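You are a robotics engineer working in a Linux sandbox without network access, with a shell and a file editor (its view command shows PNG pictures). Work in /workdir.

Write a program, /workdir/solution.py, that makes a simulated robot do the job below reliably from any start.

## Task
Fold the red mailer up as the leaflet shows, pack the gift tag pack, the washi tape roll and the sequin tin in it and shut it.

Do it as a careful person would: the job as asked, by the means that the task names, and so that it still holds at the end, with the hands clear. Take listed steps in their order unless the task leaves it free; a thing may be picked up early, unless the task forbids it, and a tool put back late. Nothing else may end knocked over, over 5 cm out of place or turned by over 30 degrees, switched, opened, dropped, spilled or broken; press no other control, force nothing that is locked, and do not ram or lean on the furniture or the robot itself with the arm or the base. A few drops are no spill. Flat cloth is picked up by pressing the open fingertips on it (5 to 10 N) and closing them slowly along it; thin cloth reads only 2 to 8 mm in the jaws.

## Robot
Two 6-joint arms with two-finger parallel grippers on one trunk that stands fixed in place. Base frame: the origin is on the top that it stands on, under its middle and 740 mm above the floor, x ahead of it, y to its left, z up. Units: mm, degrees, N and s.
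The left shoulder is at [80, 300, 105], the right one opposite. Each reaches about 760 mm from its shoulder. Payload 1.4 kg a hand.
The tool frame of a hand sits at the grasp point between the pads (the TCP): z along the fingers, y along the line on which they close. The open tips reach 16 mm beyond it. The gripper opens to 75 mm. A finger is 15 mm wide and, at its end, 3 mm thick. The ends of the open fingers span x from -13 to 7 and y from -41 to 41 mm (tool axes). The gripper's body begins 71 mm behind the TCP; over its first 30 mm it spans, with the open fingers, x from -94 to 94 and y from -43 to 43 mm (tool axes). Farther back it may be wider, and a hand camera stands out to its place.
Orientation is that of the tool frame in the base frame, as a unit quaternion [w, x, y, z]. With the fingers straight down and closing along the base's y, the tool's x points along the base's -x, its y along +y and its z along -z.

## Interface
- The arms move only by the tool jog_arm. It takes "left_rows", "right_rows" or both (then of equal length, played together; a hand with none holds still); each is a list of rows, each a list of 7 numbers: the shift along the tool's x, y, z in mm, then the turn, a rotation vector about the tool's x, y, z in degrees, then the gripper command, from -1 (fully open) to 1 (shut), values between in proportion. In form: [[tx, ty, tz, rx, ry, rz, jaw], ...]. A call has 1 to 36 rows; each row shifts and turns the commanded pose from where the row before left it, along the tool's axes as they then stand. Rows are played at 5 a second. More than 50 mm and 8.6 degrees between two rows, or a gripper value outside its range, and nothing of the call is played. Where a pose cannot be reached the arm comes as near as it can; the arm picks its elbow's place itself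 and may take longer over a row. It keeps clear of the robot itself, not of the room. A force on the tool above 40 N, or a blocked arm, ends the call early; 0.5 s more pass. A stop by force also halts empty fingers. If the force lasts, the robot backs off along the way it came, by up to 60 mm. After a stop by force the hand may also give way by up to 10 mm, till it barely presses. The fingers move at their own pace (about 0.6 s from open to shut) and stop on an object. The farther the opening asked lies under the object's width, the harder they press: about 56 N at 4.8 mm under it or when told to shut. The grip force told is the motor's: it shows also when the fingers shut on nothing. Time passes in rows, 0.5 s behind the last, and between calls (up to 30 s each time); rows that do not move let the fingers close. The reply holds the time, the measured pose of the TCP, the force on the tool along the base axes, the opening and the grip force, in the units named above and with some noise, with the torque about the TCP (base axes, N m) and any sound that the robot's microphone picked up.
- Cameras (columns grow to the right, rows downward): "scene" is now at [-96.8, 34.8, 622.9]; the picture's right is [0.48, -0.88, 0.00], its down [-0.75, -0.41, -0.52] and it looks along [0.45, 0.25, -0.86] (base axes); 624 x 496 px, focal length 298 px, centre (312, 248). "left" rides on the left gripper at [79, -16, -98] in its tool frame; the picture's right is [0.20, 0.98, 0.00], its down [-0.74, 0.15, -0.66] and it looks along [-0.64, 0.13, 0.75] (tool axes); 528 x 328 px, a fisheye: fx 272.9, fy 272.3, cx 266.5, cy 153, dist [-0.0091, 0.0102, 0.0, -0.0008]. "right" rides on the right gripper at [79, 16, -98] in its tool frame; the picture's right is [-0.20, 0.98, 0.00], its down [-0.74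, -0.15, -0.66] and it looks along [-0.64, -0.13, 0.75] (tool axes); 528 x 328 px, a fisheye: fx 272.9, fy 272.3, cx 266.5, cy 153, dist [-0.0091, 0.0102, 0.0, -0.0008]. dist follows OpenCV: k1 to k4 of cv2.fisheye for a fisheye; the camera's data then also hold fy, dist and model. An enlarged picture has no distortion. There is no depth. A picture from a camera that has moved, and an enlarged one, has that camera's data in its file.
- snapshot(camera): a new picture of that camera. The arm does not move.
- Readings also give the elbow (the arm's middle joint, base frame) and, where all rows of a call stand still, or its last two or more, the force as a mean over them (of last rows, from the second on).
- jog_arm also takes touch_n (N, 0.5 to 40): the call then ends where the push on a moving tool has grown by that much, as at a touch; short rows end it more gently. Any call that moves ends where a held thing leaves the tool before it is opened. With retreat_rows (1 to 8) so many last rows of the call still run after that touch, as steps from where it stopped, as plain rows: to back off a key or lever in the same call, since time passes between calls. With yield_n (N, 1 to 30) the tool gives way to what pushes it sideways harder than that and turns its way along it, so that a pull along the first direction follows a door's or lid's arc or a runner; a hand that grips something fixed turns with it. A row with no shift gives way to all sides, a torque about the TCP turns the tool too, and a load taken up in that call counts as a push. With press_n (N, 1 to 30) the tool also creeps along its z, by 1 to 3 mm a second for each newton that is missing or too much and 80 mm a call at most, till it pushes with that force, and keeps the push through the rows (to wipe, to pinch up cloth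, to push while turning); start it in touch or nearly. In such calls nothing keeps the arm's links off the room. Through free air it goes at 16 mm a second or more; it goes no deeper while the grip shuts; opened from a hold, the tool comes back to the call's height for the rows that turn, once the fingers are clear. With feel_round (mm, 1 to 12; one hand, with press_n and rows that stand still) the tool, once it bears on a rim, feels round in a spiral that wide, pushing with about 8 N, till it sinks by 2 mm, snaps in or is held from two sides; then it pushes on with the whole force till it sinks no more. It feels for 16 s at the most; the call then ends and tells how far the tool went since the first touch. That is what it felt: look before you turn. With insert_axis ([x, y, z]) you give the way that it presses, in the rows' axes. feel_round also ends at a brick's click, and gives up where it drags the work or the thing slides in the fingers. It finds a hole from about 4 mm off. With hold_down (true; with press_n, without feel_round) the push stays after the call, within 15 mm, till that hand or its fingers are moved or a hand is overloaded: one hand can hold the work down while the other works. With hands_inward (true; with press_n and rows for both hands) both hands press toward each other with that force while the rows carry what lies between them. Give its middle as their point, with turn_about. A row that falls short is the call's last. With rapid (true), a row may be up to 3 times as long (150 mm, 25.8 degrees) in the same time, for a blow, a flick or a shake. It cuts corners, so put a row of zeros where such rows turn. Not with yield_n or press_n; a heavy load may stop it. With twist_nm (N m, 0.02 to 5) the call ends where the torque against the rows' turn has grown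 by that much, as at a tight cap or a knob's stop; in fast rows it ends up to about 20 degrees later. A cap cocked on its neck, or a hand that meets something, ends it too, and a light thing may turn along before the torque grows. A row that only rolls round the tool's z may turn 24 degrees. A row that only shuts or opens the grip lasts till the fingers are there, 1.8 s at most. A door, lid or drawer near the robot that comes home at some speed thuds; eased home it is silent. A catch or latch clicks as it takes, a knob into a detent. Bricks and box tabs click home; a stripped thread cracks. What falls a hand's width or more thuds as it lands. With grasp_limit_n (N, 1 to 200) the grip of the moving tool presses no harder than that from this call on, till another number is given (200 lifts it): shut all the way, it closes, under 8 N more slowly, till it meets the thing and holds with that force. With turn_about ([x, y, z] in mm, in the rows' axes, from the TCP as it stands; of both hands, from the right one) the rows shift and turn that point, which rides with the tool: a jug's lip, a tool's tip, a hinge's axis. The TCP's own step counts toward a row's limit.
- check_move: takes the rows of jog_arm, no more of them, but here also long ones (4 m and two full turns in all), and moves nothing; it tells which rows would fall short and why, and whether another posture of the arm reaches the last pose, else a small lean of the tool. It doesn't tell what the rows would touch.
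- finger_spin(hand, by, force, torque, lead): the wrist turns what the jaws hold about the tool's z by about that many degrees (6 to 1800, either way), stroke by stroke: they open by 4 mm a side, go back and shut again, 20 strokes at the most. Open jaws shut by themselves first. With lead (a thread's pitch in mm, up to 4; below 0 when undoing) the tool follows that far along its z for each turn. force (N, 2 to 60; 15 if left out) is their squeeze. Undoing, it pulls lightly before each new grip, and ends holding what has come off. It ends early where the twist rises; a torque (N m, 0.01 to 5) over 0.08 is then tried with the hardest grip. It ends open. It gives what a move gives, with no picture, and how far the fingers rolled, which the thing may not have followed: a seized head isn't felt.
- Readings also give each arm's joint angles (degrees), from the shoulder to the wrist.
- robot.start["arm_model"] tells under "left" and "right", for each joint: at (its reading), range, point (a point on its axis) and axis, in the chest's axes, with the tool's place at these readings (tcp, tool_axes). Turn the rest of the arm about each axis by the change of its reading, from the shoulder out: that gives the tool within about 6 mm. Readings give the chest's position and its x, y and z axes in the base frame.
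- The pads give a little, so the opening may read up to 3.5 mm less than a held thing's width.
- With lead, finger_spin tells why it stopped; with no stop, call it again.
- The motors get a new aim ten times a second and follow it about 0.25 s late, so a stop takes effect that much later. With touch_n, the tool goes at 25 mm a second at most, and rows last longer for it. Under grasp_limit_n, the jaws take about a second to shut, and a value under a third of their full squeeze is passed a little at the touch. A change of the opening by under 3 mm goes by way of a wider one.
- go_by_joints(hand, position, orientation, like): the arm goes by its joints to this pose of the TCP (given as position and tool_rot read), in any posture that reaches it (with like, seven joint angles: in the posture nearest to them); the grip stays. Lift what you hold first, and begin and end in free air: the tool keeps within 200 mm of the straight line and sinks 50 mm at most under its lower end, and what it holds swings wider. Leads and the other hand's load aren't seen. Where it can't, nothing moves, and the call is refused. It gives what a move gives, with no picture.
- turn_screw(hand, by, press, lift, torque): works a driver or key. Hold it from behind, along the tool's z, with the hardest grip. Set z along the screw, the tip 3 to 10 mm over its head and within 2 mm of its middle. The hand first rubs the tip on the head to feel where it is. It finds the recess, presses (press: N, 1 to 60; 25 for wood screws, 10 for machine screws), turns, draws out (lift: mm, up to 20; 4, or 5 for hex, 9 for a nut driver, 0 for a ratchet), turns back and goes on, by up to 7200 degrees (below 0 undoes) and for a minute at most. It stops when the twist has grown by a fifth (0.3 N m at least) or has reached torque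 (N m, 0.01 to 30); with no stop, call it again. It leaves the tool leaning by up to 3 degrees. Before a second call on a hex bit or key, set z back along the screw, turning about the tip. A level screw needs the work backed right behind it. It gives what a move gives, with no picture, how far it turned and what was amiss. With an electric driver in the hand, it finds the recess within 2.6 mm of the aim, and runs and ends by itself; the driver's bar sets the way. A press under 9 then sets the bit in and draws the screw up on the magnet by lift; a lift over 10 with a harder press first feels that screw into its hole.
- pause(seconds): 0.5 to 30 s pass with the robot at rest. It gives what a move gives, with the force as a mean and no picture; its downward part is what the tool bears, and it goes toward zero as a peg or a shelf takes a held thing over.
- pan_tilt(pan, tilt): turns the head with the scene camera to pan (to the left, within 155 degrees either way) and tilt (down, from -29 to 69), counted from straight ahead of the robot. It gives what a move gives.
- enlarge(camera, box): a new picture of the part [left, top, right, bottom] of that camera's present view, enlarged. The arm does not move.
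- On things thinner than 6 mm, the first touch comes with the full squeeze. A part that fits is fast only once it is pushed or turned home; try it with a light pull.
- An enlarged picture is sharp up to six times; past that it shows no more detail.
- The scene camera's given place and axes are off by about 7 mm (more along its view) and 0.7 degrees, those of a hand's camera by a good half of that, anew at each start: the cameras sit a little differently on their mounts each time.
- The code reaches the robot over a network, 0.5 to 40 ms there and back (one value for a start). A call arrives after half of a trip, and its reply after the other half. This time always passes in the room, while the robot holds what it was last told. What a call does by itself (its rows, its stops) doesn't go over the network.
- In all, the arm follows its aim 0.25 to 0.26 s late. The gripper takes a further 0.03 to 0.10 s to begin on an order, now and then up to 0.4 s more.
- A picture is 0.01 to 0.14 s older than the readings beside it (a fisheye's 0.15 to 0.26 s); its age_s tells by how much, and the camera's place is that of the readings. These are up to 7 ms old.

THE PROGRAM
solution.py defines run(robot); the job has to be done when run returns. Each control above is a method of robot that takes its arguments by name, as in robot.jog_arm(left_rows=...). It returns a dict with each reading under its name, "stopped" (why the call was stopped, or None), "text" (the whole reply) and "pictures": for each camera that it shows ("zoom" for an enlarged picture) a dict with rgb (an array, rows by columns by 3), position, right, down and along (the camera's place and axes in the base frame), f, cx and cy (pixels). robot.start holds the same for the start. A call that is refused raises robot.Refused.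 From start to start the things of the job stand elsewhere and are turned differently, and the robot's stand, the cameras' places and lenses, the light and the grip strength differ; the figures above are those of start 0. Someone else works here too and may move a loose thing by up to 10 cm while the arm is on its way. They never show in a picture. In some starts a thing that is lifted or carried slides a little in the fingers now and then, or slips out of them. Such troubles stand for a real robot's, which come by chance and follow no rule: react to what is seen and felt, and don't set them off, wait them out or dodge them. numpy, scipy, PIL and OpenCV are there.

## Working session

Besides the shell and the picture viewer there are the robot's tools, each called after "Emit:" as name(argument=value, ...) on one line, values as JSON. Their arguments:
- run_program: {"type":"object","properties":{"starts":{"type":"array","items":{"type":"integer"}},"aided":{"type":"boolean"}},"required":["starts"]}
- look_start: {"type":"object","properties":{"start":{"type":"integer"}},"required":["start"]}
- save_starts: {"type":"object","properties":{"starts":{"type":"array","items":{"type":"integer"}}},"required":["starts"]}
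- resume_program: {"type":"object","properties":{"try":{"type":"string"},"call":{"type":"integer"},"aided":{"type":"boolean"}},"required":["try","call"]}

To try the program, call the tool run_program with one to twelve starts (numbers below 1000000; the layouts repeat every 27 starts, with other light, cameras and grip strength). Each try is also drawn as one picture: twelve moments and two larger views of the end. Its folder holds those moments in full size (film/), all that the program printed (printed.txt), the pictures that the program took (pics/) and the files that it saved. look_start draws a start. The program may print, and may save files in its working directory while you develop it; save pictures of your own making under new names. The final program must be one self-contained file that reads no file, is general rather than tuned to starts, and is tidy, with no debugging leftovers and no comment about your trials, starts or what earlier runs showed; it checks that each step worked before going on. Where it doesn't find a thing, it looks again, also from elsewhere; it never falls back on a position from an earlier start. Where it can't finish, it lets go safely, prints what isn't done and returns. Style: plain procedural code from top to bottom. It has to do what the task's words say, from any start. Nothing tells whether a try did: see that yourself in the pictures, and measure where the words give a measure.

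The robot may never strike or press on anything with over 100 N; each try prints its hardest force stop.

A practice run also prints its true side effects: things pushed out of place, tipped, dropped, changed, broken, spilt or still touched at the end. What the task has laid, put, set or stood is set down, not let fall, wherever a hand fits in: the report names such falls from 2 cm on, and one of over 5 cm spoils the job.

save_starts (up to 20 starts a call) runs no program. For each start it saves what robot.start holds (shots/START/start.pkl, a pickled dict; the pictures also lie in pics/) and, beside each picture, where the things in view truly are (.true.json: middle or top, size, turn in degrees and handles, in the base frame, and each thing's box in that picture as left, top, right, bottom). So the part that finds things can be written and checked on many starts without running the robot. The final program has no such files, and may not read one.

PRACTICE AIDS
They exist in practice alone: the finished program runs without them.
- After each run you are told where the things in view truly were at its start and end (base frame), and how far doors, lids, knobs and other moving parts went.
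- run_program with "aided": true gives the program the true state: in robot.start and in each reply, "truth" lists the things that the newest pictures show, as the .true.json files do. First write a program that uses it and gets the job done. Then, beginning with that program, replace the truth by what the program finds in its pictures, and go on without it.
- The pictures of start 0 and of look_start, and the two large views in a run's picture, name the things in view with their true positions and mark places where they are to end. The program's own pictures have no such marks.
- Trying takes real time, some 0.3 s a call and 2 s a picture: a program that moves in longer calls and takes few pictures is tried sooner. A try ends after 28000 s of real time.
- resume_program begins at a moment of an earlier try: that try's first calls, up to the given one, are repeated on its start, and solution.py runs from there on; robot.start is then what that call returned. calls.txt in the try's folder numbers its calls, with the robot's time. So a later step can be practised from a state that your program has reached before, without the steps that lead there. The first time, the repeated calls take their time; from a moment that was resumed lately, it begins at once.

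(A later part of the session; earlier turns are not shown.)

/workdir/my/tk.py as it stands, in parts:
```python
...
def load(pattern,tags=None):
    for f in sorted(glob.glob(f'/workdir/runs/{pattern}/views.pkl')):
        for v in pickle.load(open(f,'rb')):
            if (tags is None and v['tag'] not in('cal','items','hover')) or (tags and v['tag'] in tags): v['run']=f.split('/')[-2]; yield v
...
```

```bash
cd /workdir; cat my/dbg.py my/dry.py my/sub.py my/state.py my/tk.py b.sh; cat my/geo.py
```

```text
import copy, pickle
np.set_printoptions(precision=1, suppress=True, linewidth=200)
STATE=None; DRY=False
KNOWN = {}; LOG = []; VIEWS = []; LINES = []
NAMES = {'front wall': 'front', 'back wall': 'back', 'lid': 'lid', 'tuck flap': 'tuck'}
for _s, _n in ((1, 'right '), (-1, 'left ')):
    for _a, _b in (('front ear', 'front ear'), ('back ear', 'back ear'), ('lid wing', 'wing'), ('outer wall', 'outer'), ('wall top', 'top'), ('inner wall', 'inner')):
        NAMES[_n + _a] = (_b, _s)
def learn(r):
    for t in r.get('truth') or []: KNOWN[t['name']] = t
def mine(p):
    a, b, d = S.get('gauge', (np.zeros(3), np.zeros(3), 0))
    return b + turn(UP, d) @ (np.array(p, float) - a)
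def set_gauge(box):
    if 'red mailer' not in KNOWN: return
    m = KNOWN['red mailer']
    S['gauge'] = np.r_[m['centre'][:2], 0], np.array([box['x'], box['y'], 0]), ((box['yaw'] - m['yaw'] + 180) % 360 - 180) * 0.6
def tb():
    if 'red mailer' not in KNOWN: return S['box']
    m = KNOWN['red mailer']; c = mine(m['centre'])
    box = dict(x=c[0], y=c[1], yaw=(m['yaw'] + S.get('gauge', [0] * 3)[2] + 30) % 360 - 30)
    for n, k in NAMES.items():
        if 'red mailer ' + n in KNOWN: box[k] = KNOWN['red mailer ' + n]['now'] * (1 if isinstance(k, str) else 1)
    return box
def short(k): return k[0].upper() if isinstance(k, str) else ''.join(w[0] for w in k[0].split()) + '+-'[k[1] < 0]
def show(b): return f"({b['x']:.0f},{b['y']:.0f},{b['yaw']:.0f}) " + ' '.join(f'{short(k)}{v:.0f}' for k, v in b.items() if k in PANELS and abs(v) > 2.5 and (isinstance(k, str) or k[0] == 'wing' or not 65 < b.get(('inner', k[1]), 0)))
def ts():
    m = KNOWN.get('red mailer')
    return show(tb()) + (f" tilt{m['tilt']:.0f}" if m and m['tilt'] > 1 else '')
def say(*a): LINES.append(' '.join(map(str, a)))
def state(): return copy.deepcopy({k: v for k, v in S.items() if k not in ('robot', 'last', 'scene', 'strict')})
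def mark(tag):
    if LOG and tag: LOG[-1].setdefault('tags', []).append(tag); LOG[-1]['S'] = state(); LOG[-1]['known'] = dict(KNOWN)
def st(hand, tag='', tip=TIP):
    b = tb(); B = turn(UP, b['yaw'])
    i = lambda v: ','.join('%.0f' % a for a in v)
    mark(tag)
    say(tag, hand[0], i(B.T @ (tip_of(hand, tip) - [b['x'], b['y'], 0])), 'F', i(B.T @ force(hand)), 'w%.0f' % S['last'][hand + '_width'], ts())
class Spy:
    def __init__(s, robot): s.robot = robot; s.start = robot.start; s.Refused = robot.Refused
    def __getattr__(s, name):
        def call(**k):
            r = getattr(s.robot, name)(**k); learn(r)
            if 'left_position' in r: LOG.append(dict(clock=r.get('clock', 0), known=dict(KNOWN), r={k: v for k, v in r.items() if k not in ('pictures', 'text', 'truth')}))
            if r.get('stopped') or [k for k in r if 'reach' in k]: say('STOP', r.get('stopped'), [r[k] for k in r if 'reach' in k])
            if r.get('heard'): say('HEARD', r['heard'])
            return r
        return call
def keep(tag, camera, view, **more):
    if not DRY: VIEWS.append(dict(tag=tag, camera=camera, picture={k: v for k, v in view.items() if k not in ('redness', 'hidden', 'vote', 'pose', 'q')}, last={k: v for k, v in S['last'].items() if k not in ('pictures', 'text', 'truth')},
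                 error=dict(S['error']), truth=tb() if KNOWN else None, tilt=KNOWN.get('red mailer', {}).get('tilt'), items={n: (mine(k['centre']), k.get('yaw')) for n, k in KNOWN.items() if 'mailer' not in n}, **more))
def dump():
    pickle.dump(LOG, open('log.pkl', 'wb')); pickle.dump(VIEWS, open('views.pkl', 'wb')); open('lines.txt', 'w').write('\n'.join(LINES) + '\n')
def expect(*a, **k): pass
def true_item(n): return (mine(KNOWN[n]['centre']), KNOWN[n].get('yaw'), KNOWN[n].get('tilt')) if n in KNOWN else ''
def item_log(n):
    if n in KNOWN: say('ITEM', n, turn(UP, -tb()['yaw']) @ (mine(KNOWN[n]['centre']) - inside(tb(), 0, 0, 0)), KNOWN[n].get('tilt'))
def looked(view, box, bad, wide):
    import sys
    tag = sys._getframe(2).f_code.co_name
    keep(tag, 'scene', view, est=dict(box)); mark('L:' + tag); t = tb()
    err = {k: (box.get(k, 0) - t.get(k, 0) + 180) % 360 - 180 for k in {*box, *t}}
    say('LOOK', tag, show(box), 'mis%.0f' % bad, 'WIDE' * wide, '| err', *['%s%+.0f' % (k if k in ('x', 'y', 'yaw') else short(k), e) for k, e in err.items() if abs(e) > (2.5 if k in ('x', 'y', 'yaw') else 5 if isinstance(k, str) else 12)])
_begin = begin
def begin(robot):
    global STATE
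    if not DRY and robot.start['clock'] < 1: STATE = None
    _begin(Spy(robot))
    if STATE: S.update(STATE[0]); KNOWN.update(STATE[1])
    learn(robot.start)
    if STATE: S['scene'] = snap('scene'); S.setdefault('seen', {})
    if STATE and 'seen' not in STATE[0]: S['box'] = tb(); S['turner'] = S.get('W')
def VARIANT(): return int(abs(S['robot'].start['left_position'][2]) * 10) % 4
import sys,pickle,json;sys.path.insert(0,'/workdir/my');sys.path.insert(0,'/workdir')
import geo,numpy as np
import solution as M
from scipy.spatial.transform import Rotation as Rot
if M.STATE: M.KNOWN.update(M.STATE[1])
box=eval(sys.argv[1]) if len(sys.argv)>1 else M.tb()
raw=M.pose_at; seen=set()
def warn(k,msg):
    if k not in seen: seen.add(k); print('!!',msg)
def where():
    f=sys._getframe(); out=[]
    while f:
        n=f.f_code.co_name
        if f.f_code.co_filename.endswith('solution.py') and n not in('run','job','play','move','call','<listcomp>','<lambda>','<genexpr>'): out.append(f'{n}:{f.f_lineno}')
        f=f.f_back
    return '<'.join(out[:3])
def pose_at(hand,p,R,F=None,tip=M.TIP):
    if F is not None:
        q,sl=M.ik(hand,*raw(hand,p,R,F,tip))
        if sl<1: warn(('L',where(),hand),f'line {where()} loaded {hand} q={np.round(q)} slack {sl:.0f}')
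    return raw(hand,p,R,None,tip)
M.pose_at=pose_at
class Mock:
    Refused=RuntimeError
    def __init__(s):
        s.pose={h:(np.array([397.,sg*295,115]),np.diag([-1.,1,-1])) for h,sg in(('left',1),('right',-1))}; s.gap={h:75 for h in s.pose}; s.rows=0; s.calls=0
        if M.STATE: s.pose=dict(M.STATE[0]['cmd']); s.gap={h:37.5*(1-j) for h,j in M.STATE[0]['jaw'].items()}
        for k in [k for k in (M.STATE[0] if M.STATE else []) if k[0]=='held' and M.STATE[0][k]]: s.pose[k[1]]=M.STATE[0]['cmd'][k[1]]=raw(k[1],*M.STATE[0][k])
        s.start=s.reply()
    def reply(s):
        r={'stopped':None,'text':'','pictures':{k:dict(rgb=np.zeros((496,624,3),'u1'),position=np.array([-97,0,620.]),right=np.array([0,-1.,0]),down=np.array([-.86,0,-.5]),along=np.array([.5,0,-.86]),f=298,cx=312,cy=248) for k in('scene','zoom','left','right')}}
        for h,(P,R) in s.pose.items():
            x,y,z,w=Rot.from_matrix(R).as_quat()
            r.update({h+'_position':P,h+'_tool_rot':[w,x,y,z],h+'_ft_force':[0,0,0.],h+'_wrist_torque':[0,0,0.],h+'_width':s.gap[h],h+'_finger_force':0})
        r['truth']=[dict(name='red mailer',centre=[box['x'],box['y'],2],yaw=box['yaw'],tilt=0)]+[dict(name='red mailer '+n,now=box.get(k,0)) for n,k in M.NAMES.items()]
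        return r
    def jog_arm(s,**k):
        rows={h:k[h+'_rows'] for h in s.pose if h+'_rows' in k}; s.calls+=1
        for i in range(len(list(rows.values())[0])):
            s.rows+=1
            for h in rows:
                r=rows[h][i]; P,R=s.pose[h]; s.pose[h]=P+R@r[:3],R@Rot.from_rotvec(r[3:6],degrees=True).as_matrix(); s.gap[h]=37.5*(1-r[6])
                if np.linalg.norm(r[:3])>50 or np.linalg.norm(r[3:6])>8.6: warn(('row',where()),f'line {where()} row too long')
                P,R=s.pose[h]
                for n,V in geo.hand_solids(h,s.gap[h]).items():
                    z=(P+V@R.T)[:,2].min()
                    if z<(5 if not n.startswith('fing') else -8): warn((n,where(),h),f'line {where()} {h} {n} z={z:.0f}')
            f=sys._getframe(); names=[]
            while f: names.append(f.f_code.co_name); f=f.f_back
            if {'swing','go_home','withdraw'}&set(names):
                pl=geo.fold(box)
                for h in rows:
                    P,R=s.pose[h]; pts=P+np.vstack([geo.fill(V,4) for V in geo.hand_solids(h,s.gap[h]).values()])@R.T
                    d,n=min((geo.poly_dist(pts,n,pl).min(),str(n)) for n in geo.PANELS)
                    if d<12: warn(('sw',s.calls,h,n),f'{names[2:6]} {h} sweeps {n} {d:.0f} row {i}')
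            n,d=geo.selfclear(s.pose)
            if d<8: warn((n,where()),f'line {where()} self {n} {d}')
        return s.reply()
    def __getattr__(s,n): return lambda **k:s.reply()
rob=Mock()
def expect(show=False,tag='',**k):
    for n,v in k.items(): box[eval(n.replace('_p',"',1)").replace('_m',"',-1)").replace('fe',"('front ear").replace('be',"('back ear").replace('outer',"('outer").replace('inner',"('inner").replace('top',"('top").replace('wing',"('wing")) if n[-2:] in('_p','_m') else n]=v
    M.learn(M.note(rob.reply()))
    if __import__('os').environ.get('V'): geo.report(rob.pose,rob.gap,box,tag=tag)
    if show: IMS.append(geo.draw(rob.pose,rob.gap,box))
IMS=[]; M.DRY=True
M.snap=lambda c:None; M.look=lambda *a,**k:M.S.update(box=M.tb()) or M.S['box']; M.keep=lambda *a,**k:None; M.say=lambda *a:a[0] in('UNREACH','SETBACK') and print(*a); M.mine=lambda p:np.array(p,float); M.true_pose=M.motor_pose=lambda h,P,R:(P,R)
if M.STATE: M.STATE[0].pop('gauge',0)
M.locate_item=lambda v,n,*a:(1,np.r_[M.KNOWN[n]['centre'][:2],9.],M.KNOWN[n]['yaw'] if 'pack' in n else None); M.expect=expect; M.st=lambda *a,**k:None; M.dump=lambda:None
M.run(rob); print('calls',rob.calls,'rows',rob.rows)
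if IMS: geo.show(IMS)
def sub(f,a,b,n=1):
    s=open(f).read(); assert s.count(a)>=1,(f,a); assert n==0 or s.count(a)==n,(f,a,s.count(a)); open(f,'w').write(s.replace(a,b))
def redef(f,name,new):
    import re
    s=open(f).read(); m=re.search(r'^def %s\(.*?(?=^\S|\Z)'%name,s[0:],re.S|re.M)
    i=s.index('def %s('%name) if s.startswith('def %s('%name) else s.index('\ndef %s('%name)+1
    m=re.search(r'\n(?=[^\s)\]])',s[i+5:]); j=i+5+m.end() if m else len(s)
    open(f,'w').write(s[:i]+(new.strip('\n')+'\n\n\n' if new.strip() else '')+s[j:])
V,O,M,L,D='/workdir/my/vis.py','/workdir/my/ops.py','/workdir/my/main2.py','/workdir/my/lib.py','/workdir/my/dbg.py'
import sys,glob,pickle,numpy as np
d=glob.glob(f'/workdir/runs/{sys.argv[1]}*')[0]
calls=[l.split() for l in open(d+'/calls.txt') if l[0].isdigit()]
L=pickle.load(open(d+'/log.pkl','rb'))
if len(sys.argv)==2:
    for e in L:
        if e.get('tags'): 
            n=[c[0] for c in calls if abs(float(c[1])-e['clock'])<0.11]; print(n[-1] if n else '?',*e['tags'],end='; ')
    print(); sys.exit()
t=float([c for c in calls if c[0]==sys.argv[2]][0][1])
e=[e for e in L if e['clock']<t+0.11][-1]
print('import base64; STATE=pickle.loads(base64.b64decode(%r))'%__import__('base64').b64encode(pickle.dumps((e['S'],e['known']))))
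import sys,pickle,glob,time
exec(open('/workdir/my/tv.py').read())
def say(*a): pass
def load(pattern,tags=None):
    for f in sorted(glob.glob(f'/workdir/runs/{pattern}/views.pkl')):
        for v in pickle.load(open(f,'rb')):
            if (tags is None and v['tag'] not in('cal','items','hover')) or (tags and v['tag'] in tags): v['run']=f.split('/')[-2]; yield v
def view_of(v):
    S.update(last=v['last'],error=v['error']); return prepare(v['picture'],v['camera'])
#!/bin/bash
cd /workdir; cat "$@" > solution.py; python3 -c "import solution"
import sys;sys.path.insert(0,'/workdir/my')
from lib import *
from PIL import Image
def hand_solids(hand,gap):
    out={}
    for s in (1,-1):
        g=gap/2
        out['fing%+d'%s]=np.array([(x,s*(g+t*k),z) for x,z,t in [(5,15,2.5),(-7,15,2.5),(5,-15,7),(-37,-15,7),(5,-70,24),(-95,-70,24),(-95,-57,20)] for k in (0,1)],float)
    bx=lambda a,b:np.array([(x,y,z) for x in (a[0],b[0]) for y in (a[1],b[1]) for z in (a[2],b[2])],float)
    out['rack']=bx((-95,-gap/2-32,-85),(5,gap/2+32,-68))
    out['body']=bx((-95,-47,-100),(5,47,-72))
    t=np.linspace(0,2*np.pi,9)[:-1]
    out['motor']=np.array([(-44+31*np.cos(a),31*np.sin(a),z) for a in t for z in (-100,-195)])
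    cy=-16 if hand=='left' else 16
    out['cam']=np.array([(79+a,cy+b,-98+c) for a,c in [(17,0),(-17,0),(0,17),(0,-17)] for b in (-13,13)],float)
    out['stalk']=np.array([(x,y+b,z+c) for x,y,z in [(-15,0,-118),(70,cy,-100)] for b in (-5,5) for c in (-5,5)],float)
    return out
def fill(V,n=5):
    t=np.linspace(0,1,n+1)[1:-1,None,None]
    i,j=np.triu_indices(len(V),1)
    return np.vstack([V,(V[i]*(1-t)+V[j]*t).reshape(-1,3)])
def links(hand,P,R):
    az,sh,el,wr,side,roll=np.radians(ik(hand,P,R)[0])
    r=np.array([np.cos(az),np.sin(az),0]); along=lambda a:r*np.sin(a)+UP*np.cos(a)
    s=BASE[hand]+20*r+105*UP; e=s+264*along(sh); j=e+252.2*along(sh+el-np.radians(13.76)); w=j+74*along(sh+el+wr)
    x0=along(sh+el+wr+np.pi/2)
    cam=P+R@[79,-16 if hand=='left' else 16,-98]
    return dict(base=(BASE[hand],BASE[hand]+105*UP,45),upper=(s,e,35),fore=(e,j,35),wrist=(j,w,35),m5=(w,w-55*x0,30),motor=(w,w+80*R[:,2],32),body=(P+R@[-75,0,-72],P+R@[-15,0,-72],45),fing=(P+R@[-30,0,-50],P+R@[0,0,10],20),cam=(cam,cam,18),stalk=(P+R@[-20,0,-118],cam,6))
def segd(a,b):
    t=np.linspace(0,1,12)[:,None]; A=a[0]+(a[1]-a[0])*t; d=b[1]-b[0]
    s=np.clip((A-b[0])@d/max(d@d,1e-9),0,1)[:,None]
    return np.linalg.norm(A-b[0]-s*d,axis=1).min()-a[2]-b[2]
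POLE=(np.array([-10,0,0.]),np.array([-70,0,600.]),25)
def poly_dist(pts,name,placed):
    R,t=placed[name]; L=(pts-t)@R; V=PANELS[name][3][:,:2]
    e=np.roll(V,-1,0)-V; d=L[:,None,:2]-V
    s=np.clip((d*e).sum(2)/(e*e).sum(1),0,1); dist=np.linalg.norm(d-s[...,None]*e,axis=2).min(1)
    cr=e[:,0]*d[...,1]-e[:,1]*d[...,0]; ins=(cr>=0).all(1)|(cr<=0).all(1)
    return np.hypot(np.where(ins,0,dist),L[:,2]-1.5)-1.5
def selfclear(poses):
    L={h:links(h,*poses[h]) for h in poses}; c={}
    for h in L:
        for a in ['body','fing','cam','motor','stalk']:
            for b in ['base','upper']: c[h[0]+'.'+a+'-'+b]=segd(L[h][a],L[h][b])
        for a in L[h]: c[h[0]+'.'+a+'-pole']=segd(L[h][a],POLE)
    if len(L)==2:
        for a in L['left']:
            for b in L['right']: c['l.'+a+'-r.'+b]=segd(L['left'][a],L['right'][b])
    k=min(c,key=c.get); return k,round(c[k])
def report(poses,gaps,box=None,lim=12,tag=''):
    out=[tag]
    for h,(P,R) in poses.items():
        q,sl=ik(h,P,R); out.append(f'{h[0]} q={np.round(q).astype(int)} sl={sl:.0f}')
        pts={k:P+fill(V,8)@R.T for k,V in hand_solids(h,gaps[h]).items()}
        for k,(a,b,r) in links(h,P,R).items():
            if k in('fore','wrist','m5'): pts[k]=(np.linspace(a,b,12)[:,None]+r*np.vstack([np.eye(3),-np.eye(3)])).reshape(-1,3)
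        near=[f'{k}/table {p[:,2].min():.0f}' for k,p in pts.items() if p[:,2].min()<lim and not k.startswith('fing')]
        if box:
            pl=fold(box)
            for k,p in pts.items():
                for n in PANELS:
                    d=poly_dist(p,n,pl).min()
                    if d<lim and (pl[n][0][2,2]<0.999 or not k.startswith('fing')): near.append(f"{k}/{n if isinstance(n,str) else n[0]+'%+d'%n[1]} {d:.0f}")
        out.append(', '.join(near))
    out.append('self %s %d'%selfclear(poses)); print(' | '.join(out))
def draw(poses,gaps,box,views=((60,25),(150,25),(90,89)),scale=0.9,size=(440,400),centre=None):
    from scipy.spatial import ConvexHull
    ims=[]; C=np.array([box['x'],box['y'],70.]) if centre is None else centre
    polys=[]
    pl=fold(box)
    for n,(R,t) in pl.items():
        V=PANELS[n][3]@R.T+t; m=V.mean(0)
        for a,b in zip(V,np.roll(V,-1,0)):
            ab=(a+b)/2
            for tri in ([m,(m+a)/2,(m+ab)/2],[m,(m+b)/2,(m+ab)/2],[(m+a)/2,a,ab,(m+ab)/2],[(m+b)/2,b,ab,(m+ab)/2]): polys.append((np.array(tri),(230,70,60),R[:,2]))
    for h,(P,R) in poses.items():
        so=[P+V@R.T for V in hand_solids(h,gaps[h]).values()]
        for k,(a,b,r) in links(h,P,R).items():
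            if k in('base','upper','fore','wrist','m5'): so.append((np.array([a,b])[:,None]+0.8*r*np.vstack([np.eye(3),-np.eye(3)])).reshape(-1,3))
        for V in so:
            H=ConvexHull(V,qhull_options='QJ')
            for s,e in zip(H.simplices,H.equations): polys.append((V[s],(110,140,230) if h=='left' else (110,200,120),e[:3]))
    for az,el in views:
        v=turn(UP,az)@np.array([np.cos(np.radians(el)),0,np.sin(np.radians(el))]); r=unit(np.cross(UP,v)); u=np.cross(v,r)
        im=np.full((size[1],size[0],3),245,'u1'); zb=np.full(size[::-1],-1e9)
        for V,col,n in polys:
            p=np.stack([size[0]/2+scale*(V-C)@r,size[1]/2-scale*(V-C)@u],1); dep=(V-C)@v
            x0,y0=np.maximum(np.floor(p.min(0)).astype(int),0); x1,y1=np.minimum(np.ceil(p.max(0)).astype(int)+1,size)
            if x1<=x0 or y1<=y0 or abs(n@v)<0.02: continue
            m=np.zeros((y1-y0,x1-x0),'u1'); cv2.fillConvexPoly(m,np.round((p-[x0,y0])*16).astype('i4'),1,shift=4)
            Y,X=np.mgrid[y0:y1,x0:x1]; d=dep[0]-((X-p[0,0])*(n@r)-(Y-p[0,1])*(n@u))/scale/(n@v)
            k=(m>0)&(d>zb[y0:y1,x0:x1]); zb[y0:y1,x0:x1][k]=d[k]; im[y0:y1,x0:x1][k]=np.array(col)*(0.45+0.55*abs(n@unit(v+0.6*UP+0.3*r)))
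        ims.append(im)
    return np.hstack(ims)
def show(ims): Image.fromarray(np.vstack(ims)).save('/workdir/my/o.png')
```

```bash
cd /workdir; ls runs | tail -14; for s in 16 18 19 20 21 22 26; do echo "== $s"; grep -E "^(over l|lower|enter|shut|off l|squared|behind r.*L|LOOK (close|wings))" runs/078_start$s*/lines.txt | tail -19 | cut -c1-150; done | head -90; grep -hE "^(down \[|gripped \[)" runs/078_start*/lines.txt | awk '{print $1,$2,$3,$4,$5,$6}' | head -50
```

```text
077_start6
077_start9
078_start15
078_start16
078_start17
078_start18
078_start19
078_start20
078_start21
078_start22
078_start23
078_start24
078_start25
078_start26
== 16
over l -46,47,137 F -2,1,1 w18 (287,-4,269) F89 B87 L3 w+163 w-160
LOOK wings (266,-13,252) F89 T52 B85 w+93 w-93 mis419  | err
LOOK close_lid (263,-12,251) F90 T52 B85 w+93 w-93 mis253  | err
over l 39,74,226 F -1,0,-1 w60 (264,-13,251) F89 B84 T57 w+92 w-93
lower l 40,4,196 F 0,2,2 w60 (264,-13,251) F89 B86 L10 T80 w+92 w-93
lower l 42,-27,174 F 0,1,3 w60 (264,-12,251) F89 B91 L16 T88 w+92 w-93
lower l 41,-52,150 F 1,2,3 w60 (264,-12,251) F89 B91 L29 T87 w+92 w-93
lower l 41,-48,141 F 0,0,4 w52 (263,-12,250) F89 B91 L35 T90 w+92 w-93
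lower l 39,-42,130 F -2,-3,2 w41 (267,-14,251) F89 B91 L43 T100 w+92 w-93
lower l 40,-50,107 F -2,-4,1 w41 (272,-14,250) F89 B91 L55 T102 w+92 w-92
lower l 41,-52,84 F 2,-2,3 w41 (272,-14,250) F89 B91 L66 T109 w+92 w-92
enter l 39,-21,92 F 3,-0,2 w40 (273,-13,250) F89 B91 L74 T107 w+92 w-92
enter l 38,-20,87 F -1,-2,2 w42 (273,-13,249) F84 B91 L77 T97 w+92 w-92
enter l 37,-16,84 F -2,-1,1 w58 (273,-13,249) F84 B91 L79 T96 w+92 w-92
enter l 37,-14,78 F -2,-2,2 w72 (272,-12,249) F84 B91 L83 T94 w+92 w-92
shut l 37,-18,67 F 0,0,11 w72 (272,-12,249) F84 B91 L91 T88 w+92 w-92
off l 39,-54,89 F -2,-1,-1 w72 (272,-12,249) F84 B91 L91 T88 w+92 w-92
squared l 45,-68,46 F -1,-4,-2 w0 (275,-13,248) F84 B91 L91 T88 w+92 w-92
LOOK close (271,-12,247) F92 T91 B91 L99 w+93 w-93 mis82  | err F+8 L+8
== 18
over l -46,44,138 F -2,-2,-0 w16 (276,-2,268) F90 B90 w+162 w-163
LOOK wings (265,-15,250) F90 T51 B87 w+93 w-93 mis241  | err
LOOK close_lid (262,-13,249) F90 T51 B86 w+93 w-93 mis0  | err
over l 39,70,229 F 1,3,2 w60 (262,-14,249) F89 B84 T57 w+92 w-91
lower l 40,6,199 F -1,1,2 w60 (262,-14,249) F89 B86 L9 T78 w+92 w-91
lower l 41,-24,176 F 1,2,2 w60 (262,-14,249) F89 B91 L15 T86 w+92 w-91
lower l 40,-54,148 F -0,2,3 w60 (263,-14,249) F89 B91 L30 T85 w+92 w-91
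lower l 39,-48,143 F -0,-1,5 w52 (262,-14,249) F89 B91 L34 T88 w+92 w-91
lower l 38,-41,135 F -1,-5,4 w41 (265,-15,249) F89 B91 L40 T94 w+92 w-91
lower l 38,-46,108 F 1,-4,4 w40 (269,-16,249) F89 B91 L53 T108 w+92 w-91
lower l 38,-49,80 F -1,-4,2 w40 (270,-16,249) F89 B91 L67 T116 w+92 w-91
enter l 40,-17,92 F 0,-0,1 w40 (270,-14,247) F89 B91 L72 T115 w+92 w-91
enter l 37,-20,86 F -0,-1,2 w43 (268,-12,247) F87 B91 L77 T99 w+92 w-91
enter l 38,-15,84 F 0,-0,2 w58 (268,-12,247) F84 B91 L78 T97 w+92 w-91
enter l 38,-13,78 F -3,-2,1 w72 (268,-12,246) F84 B91 L81 T95 w+92 w-91
shut l 38,-15,65 F 1,2,12 w72 (265,-10,246) F84 B91 L91 T88 w+92 w-91
off l 40,-51,88 F -1,-1,-1 w72 (265,-10,246) F84 B91 L91 T88 w+92 w-91
squared l 44,-67,49 F -1,-3,0 w0 (271,-12,246) F84 B91 L91 T88 w+92 w-91
LOOK close (268,-10,245) F92 T91 B91 L93 w+93 w-93 mis86  | err F+8
== 19
over l -43,48,140 F -2,-1,0 w16 (285,2,267) F88 B86 L4 w+163 w-164
LOOK wings (265,-11,252) F89 T51 B84 w+93 w-93 mis476  | err
LOOK close_lid (263,-11,251) F90 T51 B85 w+93 w-93 mis0  | err
over l 36,73,227 F -1,-0,-2 w60 (262,-12,251) F89 B84 T57 w+92 w-93
lower l 39,5,201 F 2,2,3 w60 (262,-12,251) F89 B85 L9 T77 w+92 w-93
lower l 39,-27,174 F 1,1,2 w60 (262,-12,251) F89 B91 L16 T87 w+92 w-93
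lower l 39,-49,152 F 1,2,4 w60 (262,-12,251) F89 B91 L27 T88 w+92 w-93
lower l 38,-44,144 F -0,1,6 w52 (261,-12,251) F89 B91 L31 T94 w+92 w-93
lower l 38,-37,134 F -2,-3,4 w41 (265,-14,251) F89 B91 L39 T104 w+92 w-93
lower l 39,-42,107 F 0,-2,3 w41 (267,-14,251) F89 B91 L52 T115 w+92 w-93
lower l 39,-43,82 F 2,-2,3 w41 (269,-14,250) F89 B91 L64 T124 w+92 w-93
enter l 38,-13,90 F 1,-1,4 w40 (270,-12,250) F89 B91 L73 T122 w+92 w-93
enter l 37,-15,82 F -1,-2,3 w42 (270,-10,250) F89 B91 L79 T112 w+92 w-93
enter l 36,-7,77 F -1,-1,1 w57 (268,-9,249) F84 B91 L83 T94 w+92 w-93
enter l 33,6,74 F -1,0,3 w72 (259,-7,247) F84 B91 L84 T94 w+92 w-93
shut l 35,5,72 F 0,2,17 w72 (259,-7,247) F84 B91 L86 T93 w+92 w-93
off l 32,-38,85 F -2,-1,-1 w72 (258,-7,247) F84 B91 L86 T92 w+92 w-93
squared l 43,-64,66 F -2,-8,10 w0 (275,-13,254) F90 B91 L86 T93 w+92 w-93
LOOK close (266,-9,250) F91 T90 B90 L94 w+93 w-93 mis48  | err L+8
== 20
over l -44,49,138 F -1,1,-0 w18 (282,-2,269) F89 B86 w+160 w-161
LOOK wings (266,-14,252) F89 T51 B86 w+93 w-93 mis264  | err
LOOK close_lid (263,-13,251) F90 T51 B86 w+93 w-93 mis18  | err
over l 39,69,231 F 0,2,3 w60 (262,-13,251) F89 B84 T65 w+93 w-92
lower l 39,6,195 F -1,2,2 w60 (262,-13,251) F89 B84 L8 T86 w+93 w-92
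lower l 40,-24,174 F 0,0,0 w60 (262,-13,251) F89 B90 L13 T92 w+93 w-92
lower l 41,-47,151 F 0,2,3 w60 (262,-13,251) F89 B91 L27 T90 w+93 w-92
lower l 40,-42,143 F -1,-2,4 w52 (261,-13,251) F89 B91 L31 T96 w+93 w-92
lower l 40,-35,133 F -1,-1,2 w38 (266,-15,251) F89 B91 L39 T110 w+93 w-91
lower l 40,-35,110 F -1,-1,2 w38 (265,-15,251) F89 B91 L47 T124 w+93 w-91
lower l 41,-39,88 F -2,-1,1 w42 (266,-15,251) F89 B91 L58 T125 w+93 w-91
enter l 40,-13,94 F 1,0,3 w37 (267,-12,251) F89 B91 L71 T124 w+93 w-91
enter l 38,-18,88 F -2,-1,1 w42 (267,-12,251) F88 B91 L76 T102 w+93 w-91
enter l 38,-14,84 F -2,-1,1 w58 (267,-12,251) F86 B91 L79 T97 w+93 w-91
enter l 38,-10,78 F -2,-1,2 w72 (263,-10,249) F85 B91 L83 T95 w+93 w-91
shut l 37,-14,67 F 2,0,12 w72 (262,-10,249) F85 B91 L91 T88 w+93 w-91
off l 39,-49,91 F 1,1,-0 w72 (262,-10,249) F85 B91 L91 T88 w+93 w-91
squared l 44,-67,49 F -2,-3,-1 w0 (270,-12,250) F85 B91 L91 T88 w+93 w-91
LOOK close (268,-11,250) F86 T90 B91 L94 w+93 w-93 mis130  | err
== 21
over l -46,47,137 F -2,-4,0 w17 (280,-3,270) F90 B89 w+162 w-162
LOOK wings (264,-15,251) F90 T49 B84 w+93 w-93 mis1001 WIDE | err
LOOK close_lid (262,-15,251) F90 T49 B84 w+93 w-93 mis347  | err
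over l 39,80,229 F 2,4,3 w60 (262,-15,250) F89 B84 T53 w+92 w-93
lower l 42,4,198 F 0,2,3 w60 (262,-15,250) F89 B86 L9 T79 w+92 w-93
lower l 41,-26,176 F -2,0,2 w60 (262,-15,250) F89 B91 L14 T86 w+92 w-93
lower l 41,-48,152 F 0,2,2 w60 (262,-15,250) F89 B91 L27 T88 w+92 w-93
lower l 40,-45,142 F -1,-2,3 w52 (262,-15,250) F89 B91 L33 T91 w+92 w-93
lower l 39,-38,135 F -1,-4,4 w41 (265,-17,250) F89 B91 L40 T98 w+92 w-93
down [ -0.1 630.1 13.2] [-0.1
gripped [ -0.2 628.9 13.7] 48.9
down [ 90.1 622.5 13.2] [-0.4
gripped [ 90.5 621. 13.5] 44.7
down [179.7 606.5 11.4] [0.3 0.1
gripped [179.2 606.8 12. ] 48.4
down [147.3 504. 8.7] [ 0.5
gripped [147.1 504.6 9.1] 49.3 
down [197.1 581.1 10.3] [-1. -1.2
gripped [196.8 579.3 10.4] 45.1 
down [244.1 660.4 8.9] [0.4 0.3
gripped [244.2 658.9 9. ] 48.6
down [ 25.2 689. 11.9] [-2.2
gripped [ 24.9 688.9 12.4] 49.1
down [ 72.5 618.1 11.3] [
gripped [ 72.7 617.1 12.1] 44.5
down [126.6 542.8 9.6] [-0.8 -1.2
gripped [127.5 542.7 10.4] 48.8 
down [163.4 593.2 10.8] [ 0.6
gripped [163.1 593.2 11.4] 49.0 
down [ 78.4 592.6 11.1] [-0.7
gripped [ 78.7 590.9 11.4] 45.1
down [ -9. 585.8 9.7] [-0.4
gripped [ -8.7 585.8 9.9] 48.3
down [175.5 475.9 10.9] [-1.7 0.7
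gripped [176.9 476.2 11.2] 49.0 
down [208.7 570. 12.1] [-0.1 -2.5
gripped [207.3 569. 12.4] 44.8 
down [244.5 652.1 10.7] [0. 0.2
gripped [244.8 652.2 11.1] 48.3 
down [432.7 555.6 13.8] [ 1.3
gripped [431.7 555.8 14.1] 49.0 
down [364.8 605.6 29. ] [-1.
gripped [354.6 597.4 30.3] 0.0 
down [392.2 597.6 13.8] [-0.4 -0.2
gripped [389.6 595.9 14.2] 44.8 
down [272.2 636.6 12.3] [-0.8 1.3
gripped [272.1 636.6 12.7] 48.6 
down [159.4 611.9 12.3] [ 1.2
gripped [158.7 612.4 12.9] 48.9 
down [102. 558.1 12.5] [-1. -1.1
gripped [100.5 554.8 12.6] 45.1 
down [ 37.4 492.5 10.5] [
gripped [ 37.6 492.3 10.9] 48.4
```

```bash
cd /workdir; grep -hE "LOOK raise_back" runs/078_start*/lines.txt | cut -c1-170; python3 - <<'E'
import json,glob
for s in range(27):
    f=glob.glob(f'shots/{s}/pics/*scene*.true.json')[0]
    T=json.load(open(f)); T=T if isinstance(T,list) else T.get('things',T)
    o=[]
    for t in T:
        n=t['name']
        if n=='red mailer' or 'mailer' not in n: o.append(f"{n.split()[-1]}({t['centre'][0]:.0f},{t['centre'][1]:.0f},{t.get('yaw',0):.0f})")
    print(s,*o)
E
```

```text
LOOK raise_back (262,91,180) F51 T9 mis204  | err T-7
LOOK raise_back (259,70,179) F40 B87 mis566  | err be-+13 be++13
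LOOK raise_back (267,-88,-1) F47 T12 mis256  | err
LOOK raise_back (267,-77,-0) F38 B82 mis332  | err
LOOK raise_back (262,89,181) F48 T5 mis154  | err
LOOK raise_back (262,80,182) F39 B81 mis189  | err
LOOK raise_back (265,-81,0) F47 T14 mis150  | err
LOOK raise_back (262,-78,-1) F41 B82 mis206  | err
LOOK raise_back (266,-76,1) F41 T13 mis371  | err
LOOK raise_back (265,-71,1) F36 B85 mis507  | err
LOOK raise_back (265,-89,-0) F49 T11 mis225  | err T-5
LOOK raise_back (263,-77,-2) F39 B88 mis488  | err be-+13 be++13
LOOK raise_back (259,81,178) F49 T11 mis94  | err T-8
LOOK raise_back (256,73,179) F40 B81 mis104  | err
LOOK raise_back (263,90,179) F50 T9 mis125  | err T-7
LOOK raise_back (258,71,178) F40 B87 mis477  | err be-+13 be++13
LOOK raise_back (265,-84,-0) F48 T13 mis133  | err T-6
LOOK raise_back (268,-70,-1) F38 B80 mis126  | err
LOOK raise_back (262,84,179) F46 T10 mis89  | err T-6
LOOK raise_back (263,73,180) F38 B81 mis125  | err
LOOK raise_back (263,93,180) F50 T10 mis93  | err T-6
LOOK raise_back (261,86,182) F38 B88 mis507  | err
0 mailer(210,154,111) pack(198,640,37) roll(248,565,34) tin(299,491,34) board(248,565,34)
1 mailer(278,143,99) pack(236,537,-76) roll(147,520,-79) tin(59,502,-79)
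2 mailer(231,154,89) pack(265,661,-44) roll(199,600,-47) tin(133,538,-47)
3 mailer(182,140,92) pack(15,564,92) roll(105,562,89) tin(195,560,89)
4 mailer(290,143,64) pack(172,461,-135) roll(112,528,-138) tin(52,595,-138)
5 mailer(252,156,66) pack(185,480,-161) roll(161,567,-164) tin(137,654,-164)
6 mailer(210,149,104) pack(-16,666,34) roll(30,589,31) tin(76,512,31)
7 mailer(127,131,-86) pack(245,-294,92) roll(335,-295,89) tin(425,-296,89) board(335,-295,89)
8 mailer(148,90,-77) pack(390,-248,-66) roll(306,-280,-69) tin(222,-312,-69) board(306,-280,-69)
9 mailer(240,153,60) pack(138,610,-33) roll(85,537,-36) tin(32,464,-36)
10 mailer(248,168,57) pack(176,598,60) roll(252,550,57) tin(328,501,57) board(252,550,57)
11 mailer(241,203,123) pack(106,645,-24) roll(65,565,-27) tin(24,485,-27)
12 mailer(140,-163,-30) pack(418,-184,35) roll(465,-260,32) tin(513,-337,32) board(465,-260,32)
13 mailer(238,126,123) pack(3,486,107) roll(91,508,104) tin(178,530,104)
14 mailer(245,110,120) pack(182,619,5) roll(186,529,2) tin(189,439,2) board(186,529,2)
15 mailer(305,146,103) pack(156,425,172) roll(174,513,169) tin(191,602,169)
16 mailer(312,201,103) pack(-1,624,86) roll(88,612,83) tin(178,601,83)
17 mailer(291,175,115) pack(59,684,35) roll(106,608,32) tin(154,532,32)
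18 mailer(223,161,72) pack(165,505,151) roll(213,582,148) tin(260,658,148) board(213,582,148)
19 mailer(276,162,63) pack(25,689,39) roll(78,616,36) tin(130,543,36)
20 mailer(348,259,93) pack(171,591,-84) roll(81,587,-87) tin(-9,582,-87)
21 mailer(237,156,100) pack(182,481,160) roll(217,564,157) tin(252,647,157)
22 mailer(305,182,116) pack(425,554,-115) roll(345,596,-118) tin(265,638,-118) board(345,596,-118)
23 mailer(293,93,53) pack(212,393,168) roll(235,480,165) tin(258,567,165) board(235,480,165)
24 mailer(267,164,66) pack(141,684,-7) roll(125,596,-10) tin(109,507,-10)
25 mailer(260,184,114) pack(113,477,167) roll(137,564,164) tin(162,651,164)
26 mailer(212,82,102) pack(173,612,-42) roll(109,549,-45) tin(45,486,-45)
```

```bash
cd /workdir; for s in 16 18 19 20 21 22 26; do echo "== $s"; grep -E "^ITEM" runs/078_start$s*/lines.txt; done; python3 - <<'E'
import pickle,glob,numpy as np
np.set_printoptions(precision=0,suppress=True)
for s in (16,18,19,20,21,22,26):
    L=pickle.load(open(glob.glob(f'runs/078_start{s}*/log.pkl')[0],'rb'))
    print('==',s)
    for e in L:
        t=e.get('tags',[])
        if {'packed','folded','L:close_lid','shut','L:close'}&set(t) or e is L[-1]:
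            K=e['known']; m=K['red mailer']; a=np.radians(m['yaw']); B=np.array([[np.cos(a),np.sin(a),0],[-np.sin(a),np.cos(a),0],[0,0,1]])
            print(t,[B@(np.array(K[n]['centre'])-[*m['centre'][:2],0]) for n in ('gift tag pack','washi tape roll','sequin tin')])
E
```

```text
== 16
ITEM gift tag pack [-46.  -4.  11.] 0
ITEM washi tape roll [12. 21. 11.] 0
ITEM sequin tin [ 36. -25.  11.] 0
== 18
ITEM gift tag pack [-47.   -2.8  11. ] 0
ITEM washi tape roll [ 9.5 29.2 11. ] 0
ITEM sequin tin [ 32. -24.  11.] 0
== 19
ITEM gift tag pack [-47.9  -4.8  11. ] 0
ITEM washi tape roll [10.6 24.2 11. ] 0
ITEM sequin tin [ 34.4 -22.4  11. ] 0
== 20
ITEM gift tag pack [-49.  -1.  11.] 0
ITEM washi tape roll [12. 26. 11.] 0
ITEM sequin tin [ 33. -24.  11.] 0
== 21
ITEM gift tag pack [-47.  -4.  11.] 0
ITEM washi tape roll [11. 24. 11.] 0
ITEM sequin tin [ 34. -26.  11.] 0
== 22
ITEM gift tag pack [-46.  -9.  11.] 0
ITEM washi tape roll [12. 18. 11.] 0
ITEM sequin tin [ 35. -25.  11.] 0
== 26
ITEM gift tag pack [-47.  -1.  11.] 0
ITEM washi tape roll [11. 26. 11.] 0
ITEM sequin tin [ 34. -24.  11.] 0
== 16
['packed'] [array([-51.,  -4.,  11.]), array([12., 21., 11.]), array([ 36., -25.,  11.])]
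['L:wings', 'folded'] [array([-52.,  -6.,  11.]), array([12., 20., 11.]), array([ 35., -32.,  11.])]
['behind', 'L:close_lid'] [array([-52.,  -6.,  11.]), array([11., 20., 11.]), array([ 35., -31.,  11.])]
['shut'] [array([-52.,  -7.,  11.]), array([14., 19., 11.]), array([ 37., -31.,  11.])]
['L:close'] [array([-53.,  -7.,  11.]), array([14., 19., 11.]), array([ 37., -31.,  11.])]
== 18
['packed'] [array([-55.,  -4.,  11.]), array([ 9., 29., 11.]), array([ 32., -24.,  11.])]
['L:wings', 'folded'] [array([-55.,  -4.,  11.]), array([ 9., 30., 11.]), array([ 32., -23.,  11.])]
['behind', 'L:close_lid'] [array([-54.,  -5.,  11.]), array([10., 30., 11.]), array([ 33., -24.,  11.])]
['shut'] [array([-56.,  -5.,  11.]), array([12., 29., 11.]), array([ 36., -26.,  11.])]
['L:close'] [array([-55.,  -5.,  11.]), array([12., 30., 11.]), array([ 36., -25.,  11.])]
== 19
['packed'] [array([-53.,  -6.,  11.]), array([11., 24., 11.]), array([ 34., -22.,  11.])]
['L:wings', 'folded'] [array([-53.,  -8.,  11.]), array([11., 23., 11.]), array([ 33., -30.,  11.])]
['behind', 'L:close_lid'] [array([-53.,  -8.,  11.]), array([11., 23., 11.]), array([ 33., -30.,  11.])]
['shut'] [array([-54.,  -8.,  11.]), array([13., 22., 11.]), array([ 36., -29.,  11.])]
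['L:close'] [array([-56.,  -7.,  11.]), array([13., 23., 11.]), array([ 35., -28.,  11.])]
== 20
['packed'] [array([-52.,  -2.,  11.]), array([12., 26., 11.]), array([ 33., -24.,  11.])]
['L:wings', 'folded'] [array([-53.,  -6.,  11.]), array([12., 25., 11.]), array([ 34., -28.,  11.])]
['behind', 'L:close_lid'] [array([-52.,  -5.,  11.]), array([11., 25., 11.]), array([ 34., -26.,  11.])]
['shut'] [array([-55.,  -5.,  11.]), array([13., 27., 11.]), array([ 37., -26.,  11.])]
['L:close'] [array([-55.,  -4.,  11.]), array([13., 27., 11.]), array([ 37., -26.,  11.])]
== 21
['packed'] [array([-53.,  -5.,  11.]), array([10., 24., 11.]), array([ 34., -26.,  11.])]
['L:wings', 'folded'] [array([-54.,  -7.,  11.]), array([10., 24., 11.]), array([ 34., -28.,  11.])]
['behind', 'L:close_lid'] [array([-54.,  -7.,  11.]), array([ 9., 25., 11.]), array([ 34., -28.,  11.])]
['shut'] [array([-54.,  -6.,  11.]), array([11., 25., 11.]), array([ 36., -28.,  11.])]
['L:close'] [array([-55.,  -7.,  11.]), array([11., 24., 11.]), array([ 36., -28.,  11.])]
== 22
['packed'] [array([-51., -11.,  11.]), array([12., 18., 11.]), array([ 35., -25.,  11.])]
['L:wings', 'folded'] [array([-52., -15.,  11.]), array([12., 14., 11.]), array([ 34., -32.,  11.])]
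['behind', 'L:close_lid'] [array([-52., -15.,  11.]), array([12., 14., 11.]), array([ 35., -32.,  11.])]
['shut'] [array([-54., -14.,  11.]), array([13., 16., 11.]), array([ 36., -30.,  11.])]
['L:close'] [array([-54., -16.,  11.]), array([13., 16., 11.]), array([ 37., -30.,  11.])]
== 26
['packed'] [array([-52.,  -1.,  11.]), array([10., 26., 11.]), array([ 34., -24.,  11.])]
['L:wings', 'folded'] [array([-52.,  -4.,  11.]), array([11., 25., 11.]), array([ 34., -29.,  11.])]
['behind', 'L:close_lid'] [array([-51.,  -5.,  11.]), array([10., 24., 11.]), array([ 34., -30.,  11.])]
['shut'] [array([-52.,  -5.,  11.]), array([11., 25., 11.]), array([ 37., -29.,  11.])]
['L:close'] [array([-53.,  -4.,  11.]), array([11., 25., 11.]), array([ 36., -29.,  11.])]
```

```bash
cd /workdir; python3 - <<'E'
import pickle,glob,numpy as np
np.set_printoptions(precision=0,suppress=True)
for s in (19,):
    L=pickle.load(open(glob.glob(f'runs/078_start{s}*/log.pkl')[0],'rb'))
    on=False
    for e in L:
        t=e.get('tags',[])
        on|='packed' in t
        if on and t:
            K=e['known']; m=K['red mailer']; a=np.radians(m['yaw']); B=np.array([[np.cos(a),np.sin(a),0],[-np.sin(a),np.cos(a),0],[0,0,1]])
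            print(t,m['tilt'],m['centre'],[B@(np.array(K[n]['centre'])-[*m['centre'][:2],0]) for n in ('sequin tin',)])
        if 'folded' in t: break
E
cat shots/7/pics/*scene*.true.json | python3 -c "
import json,sys
T=json.load(sys.stdin); T=T if isinstance(T,list) else T
for t in T:
    if 'mailer ' not in t['name']: print(t)
"; ls shots/7/pics
```

```text
['packed'] 0 [280.0, -6.0, 2.0] [array([ 34., -22.,  11.])]
['astride'] 0 [280.0, -6.0, 2.0] [array([ 34., -22.,  11.])]
['pinched'] 0 [284.0, -6.0, 2.0] [array([ 33., -23.,  11.])]
['bent'] 0 [282.0, -2.0, 2.0] [array([ 34., -25.,  12.])]
['bent'] 0 [283.0, -3.0, 2.0] [array([ 34., -25.,  11.])]
['bent'] 1 [284.0, -2.0, 3.0] [array([ 34., -26.,  12.])]
['free', 'L:fold_wings'] 0 [284.0, -2.0, 2.0] [array([ 34., -26.,  11.])]
['by', 'by'] 0 [284.0, -2.0, 2.0] [array([ 34., -26.,  11.])]
['pushed', 'pushed'] 0 [284.0, -2.0, 2.0] [array([ 34., -26.,  11.])]
['pushed', 'pushed'] 0 [283.0, -1.0, 2.0] [array([ 34., -26.,  11.])]
['over', 'over'] 0 [289.0, -1.0, 2.0] [array([ 34., -27.,  11.])]
['over', 'over'] 0 [288.0, 0.0, 2.0] [array([ 33., -27.,  11.])]
['over', 'over'] 0 [285.0, 1.0, 2.0] [array([ 34., -28.,  11.])]
['4s', '4s'] 0 [283.0, 1.0, 2.0] [array([ 34., -28.,  11.])]
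['easing', 'easing'] 0 [284.0, 1.0, 2.0] [array([ 34., -28.,  11.])]
['easing', 'easing'] 0 [285.0, 0.0, 2.0] [array([ 34., -29.,  11.])]
['easing', 'easing'] 0 [286.0, 0.0, 2.0] [array([ 34., -29.,  11.])]
['eased', 'eased'] 0 [283.0, 1.0, 2.0] [array([ 33., -29.,  11.])]
['free', 'free'] 0 [283.0, 1.0, 2.0] [array([ 33., -29.,  11.])]
['L:fold_wings'] 0 [283.0, 1.0, 2.0] [array([ 33., -29.,  11.])]
['held', 'L:bend_tuck'] 0 [281.0, -18.0, 2.0] [array([ 34., -29.,  11.])]
['pinched'] 0 [281.0, -18.0, 2.0] [array([ 34., -30.,  11.])]
['tuck'] 0 [281.0, -18.0, 2.0] [array([ 34., -29.,  11.])]
['tuck'] 0 [282.0, -19.0, 2.0] [array([ 34., -29.,  11.])]
['5s'] 0 [282.0, -19.0, 2.0] [array([ 35., -29.,  11.])]
['free'] 0 [282.0, -19.0, 2.0] [array([ 33., -30.,  11.])]
['L:bend_tuck'] 0 [282.0, -19.0, 2.0] [array([ 33., -30.,  11.])]
['held'] 0 [263.0, -13.0, 2.0] [array([ 34., -30.,  11.])]
['L:wings', 'folded'] 0 [263.0, -14.0, 2.0] [array([ 33., -30.,  11.])]
000_left.json
000_left.png
000_left.true.json
000_right.json
000_right.png
000_right.true.json
000_scene.json
000_scene.png
000_scene.true.jsonTraceback (most recent call last):
  File "<string>", line 5, in <module>
    if 'mailer ' not in t['name']: print(t)
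                        ~^^^^^^^^
TypeError: string indices must be integers, not 'str'
```

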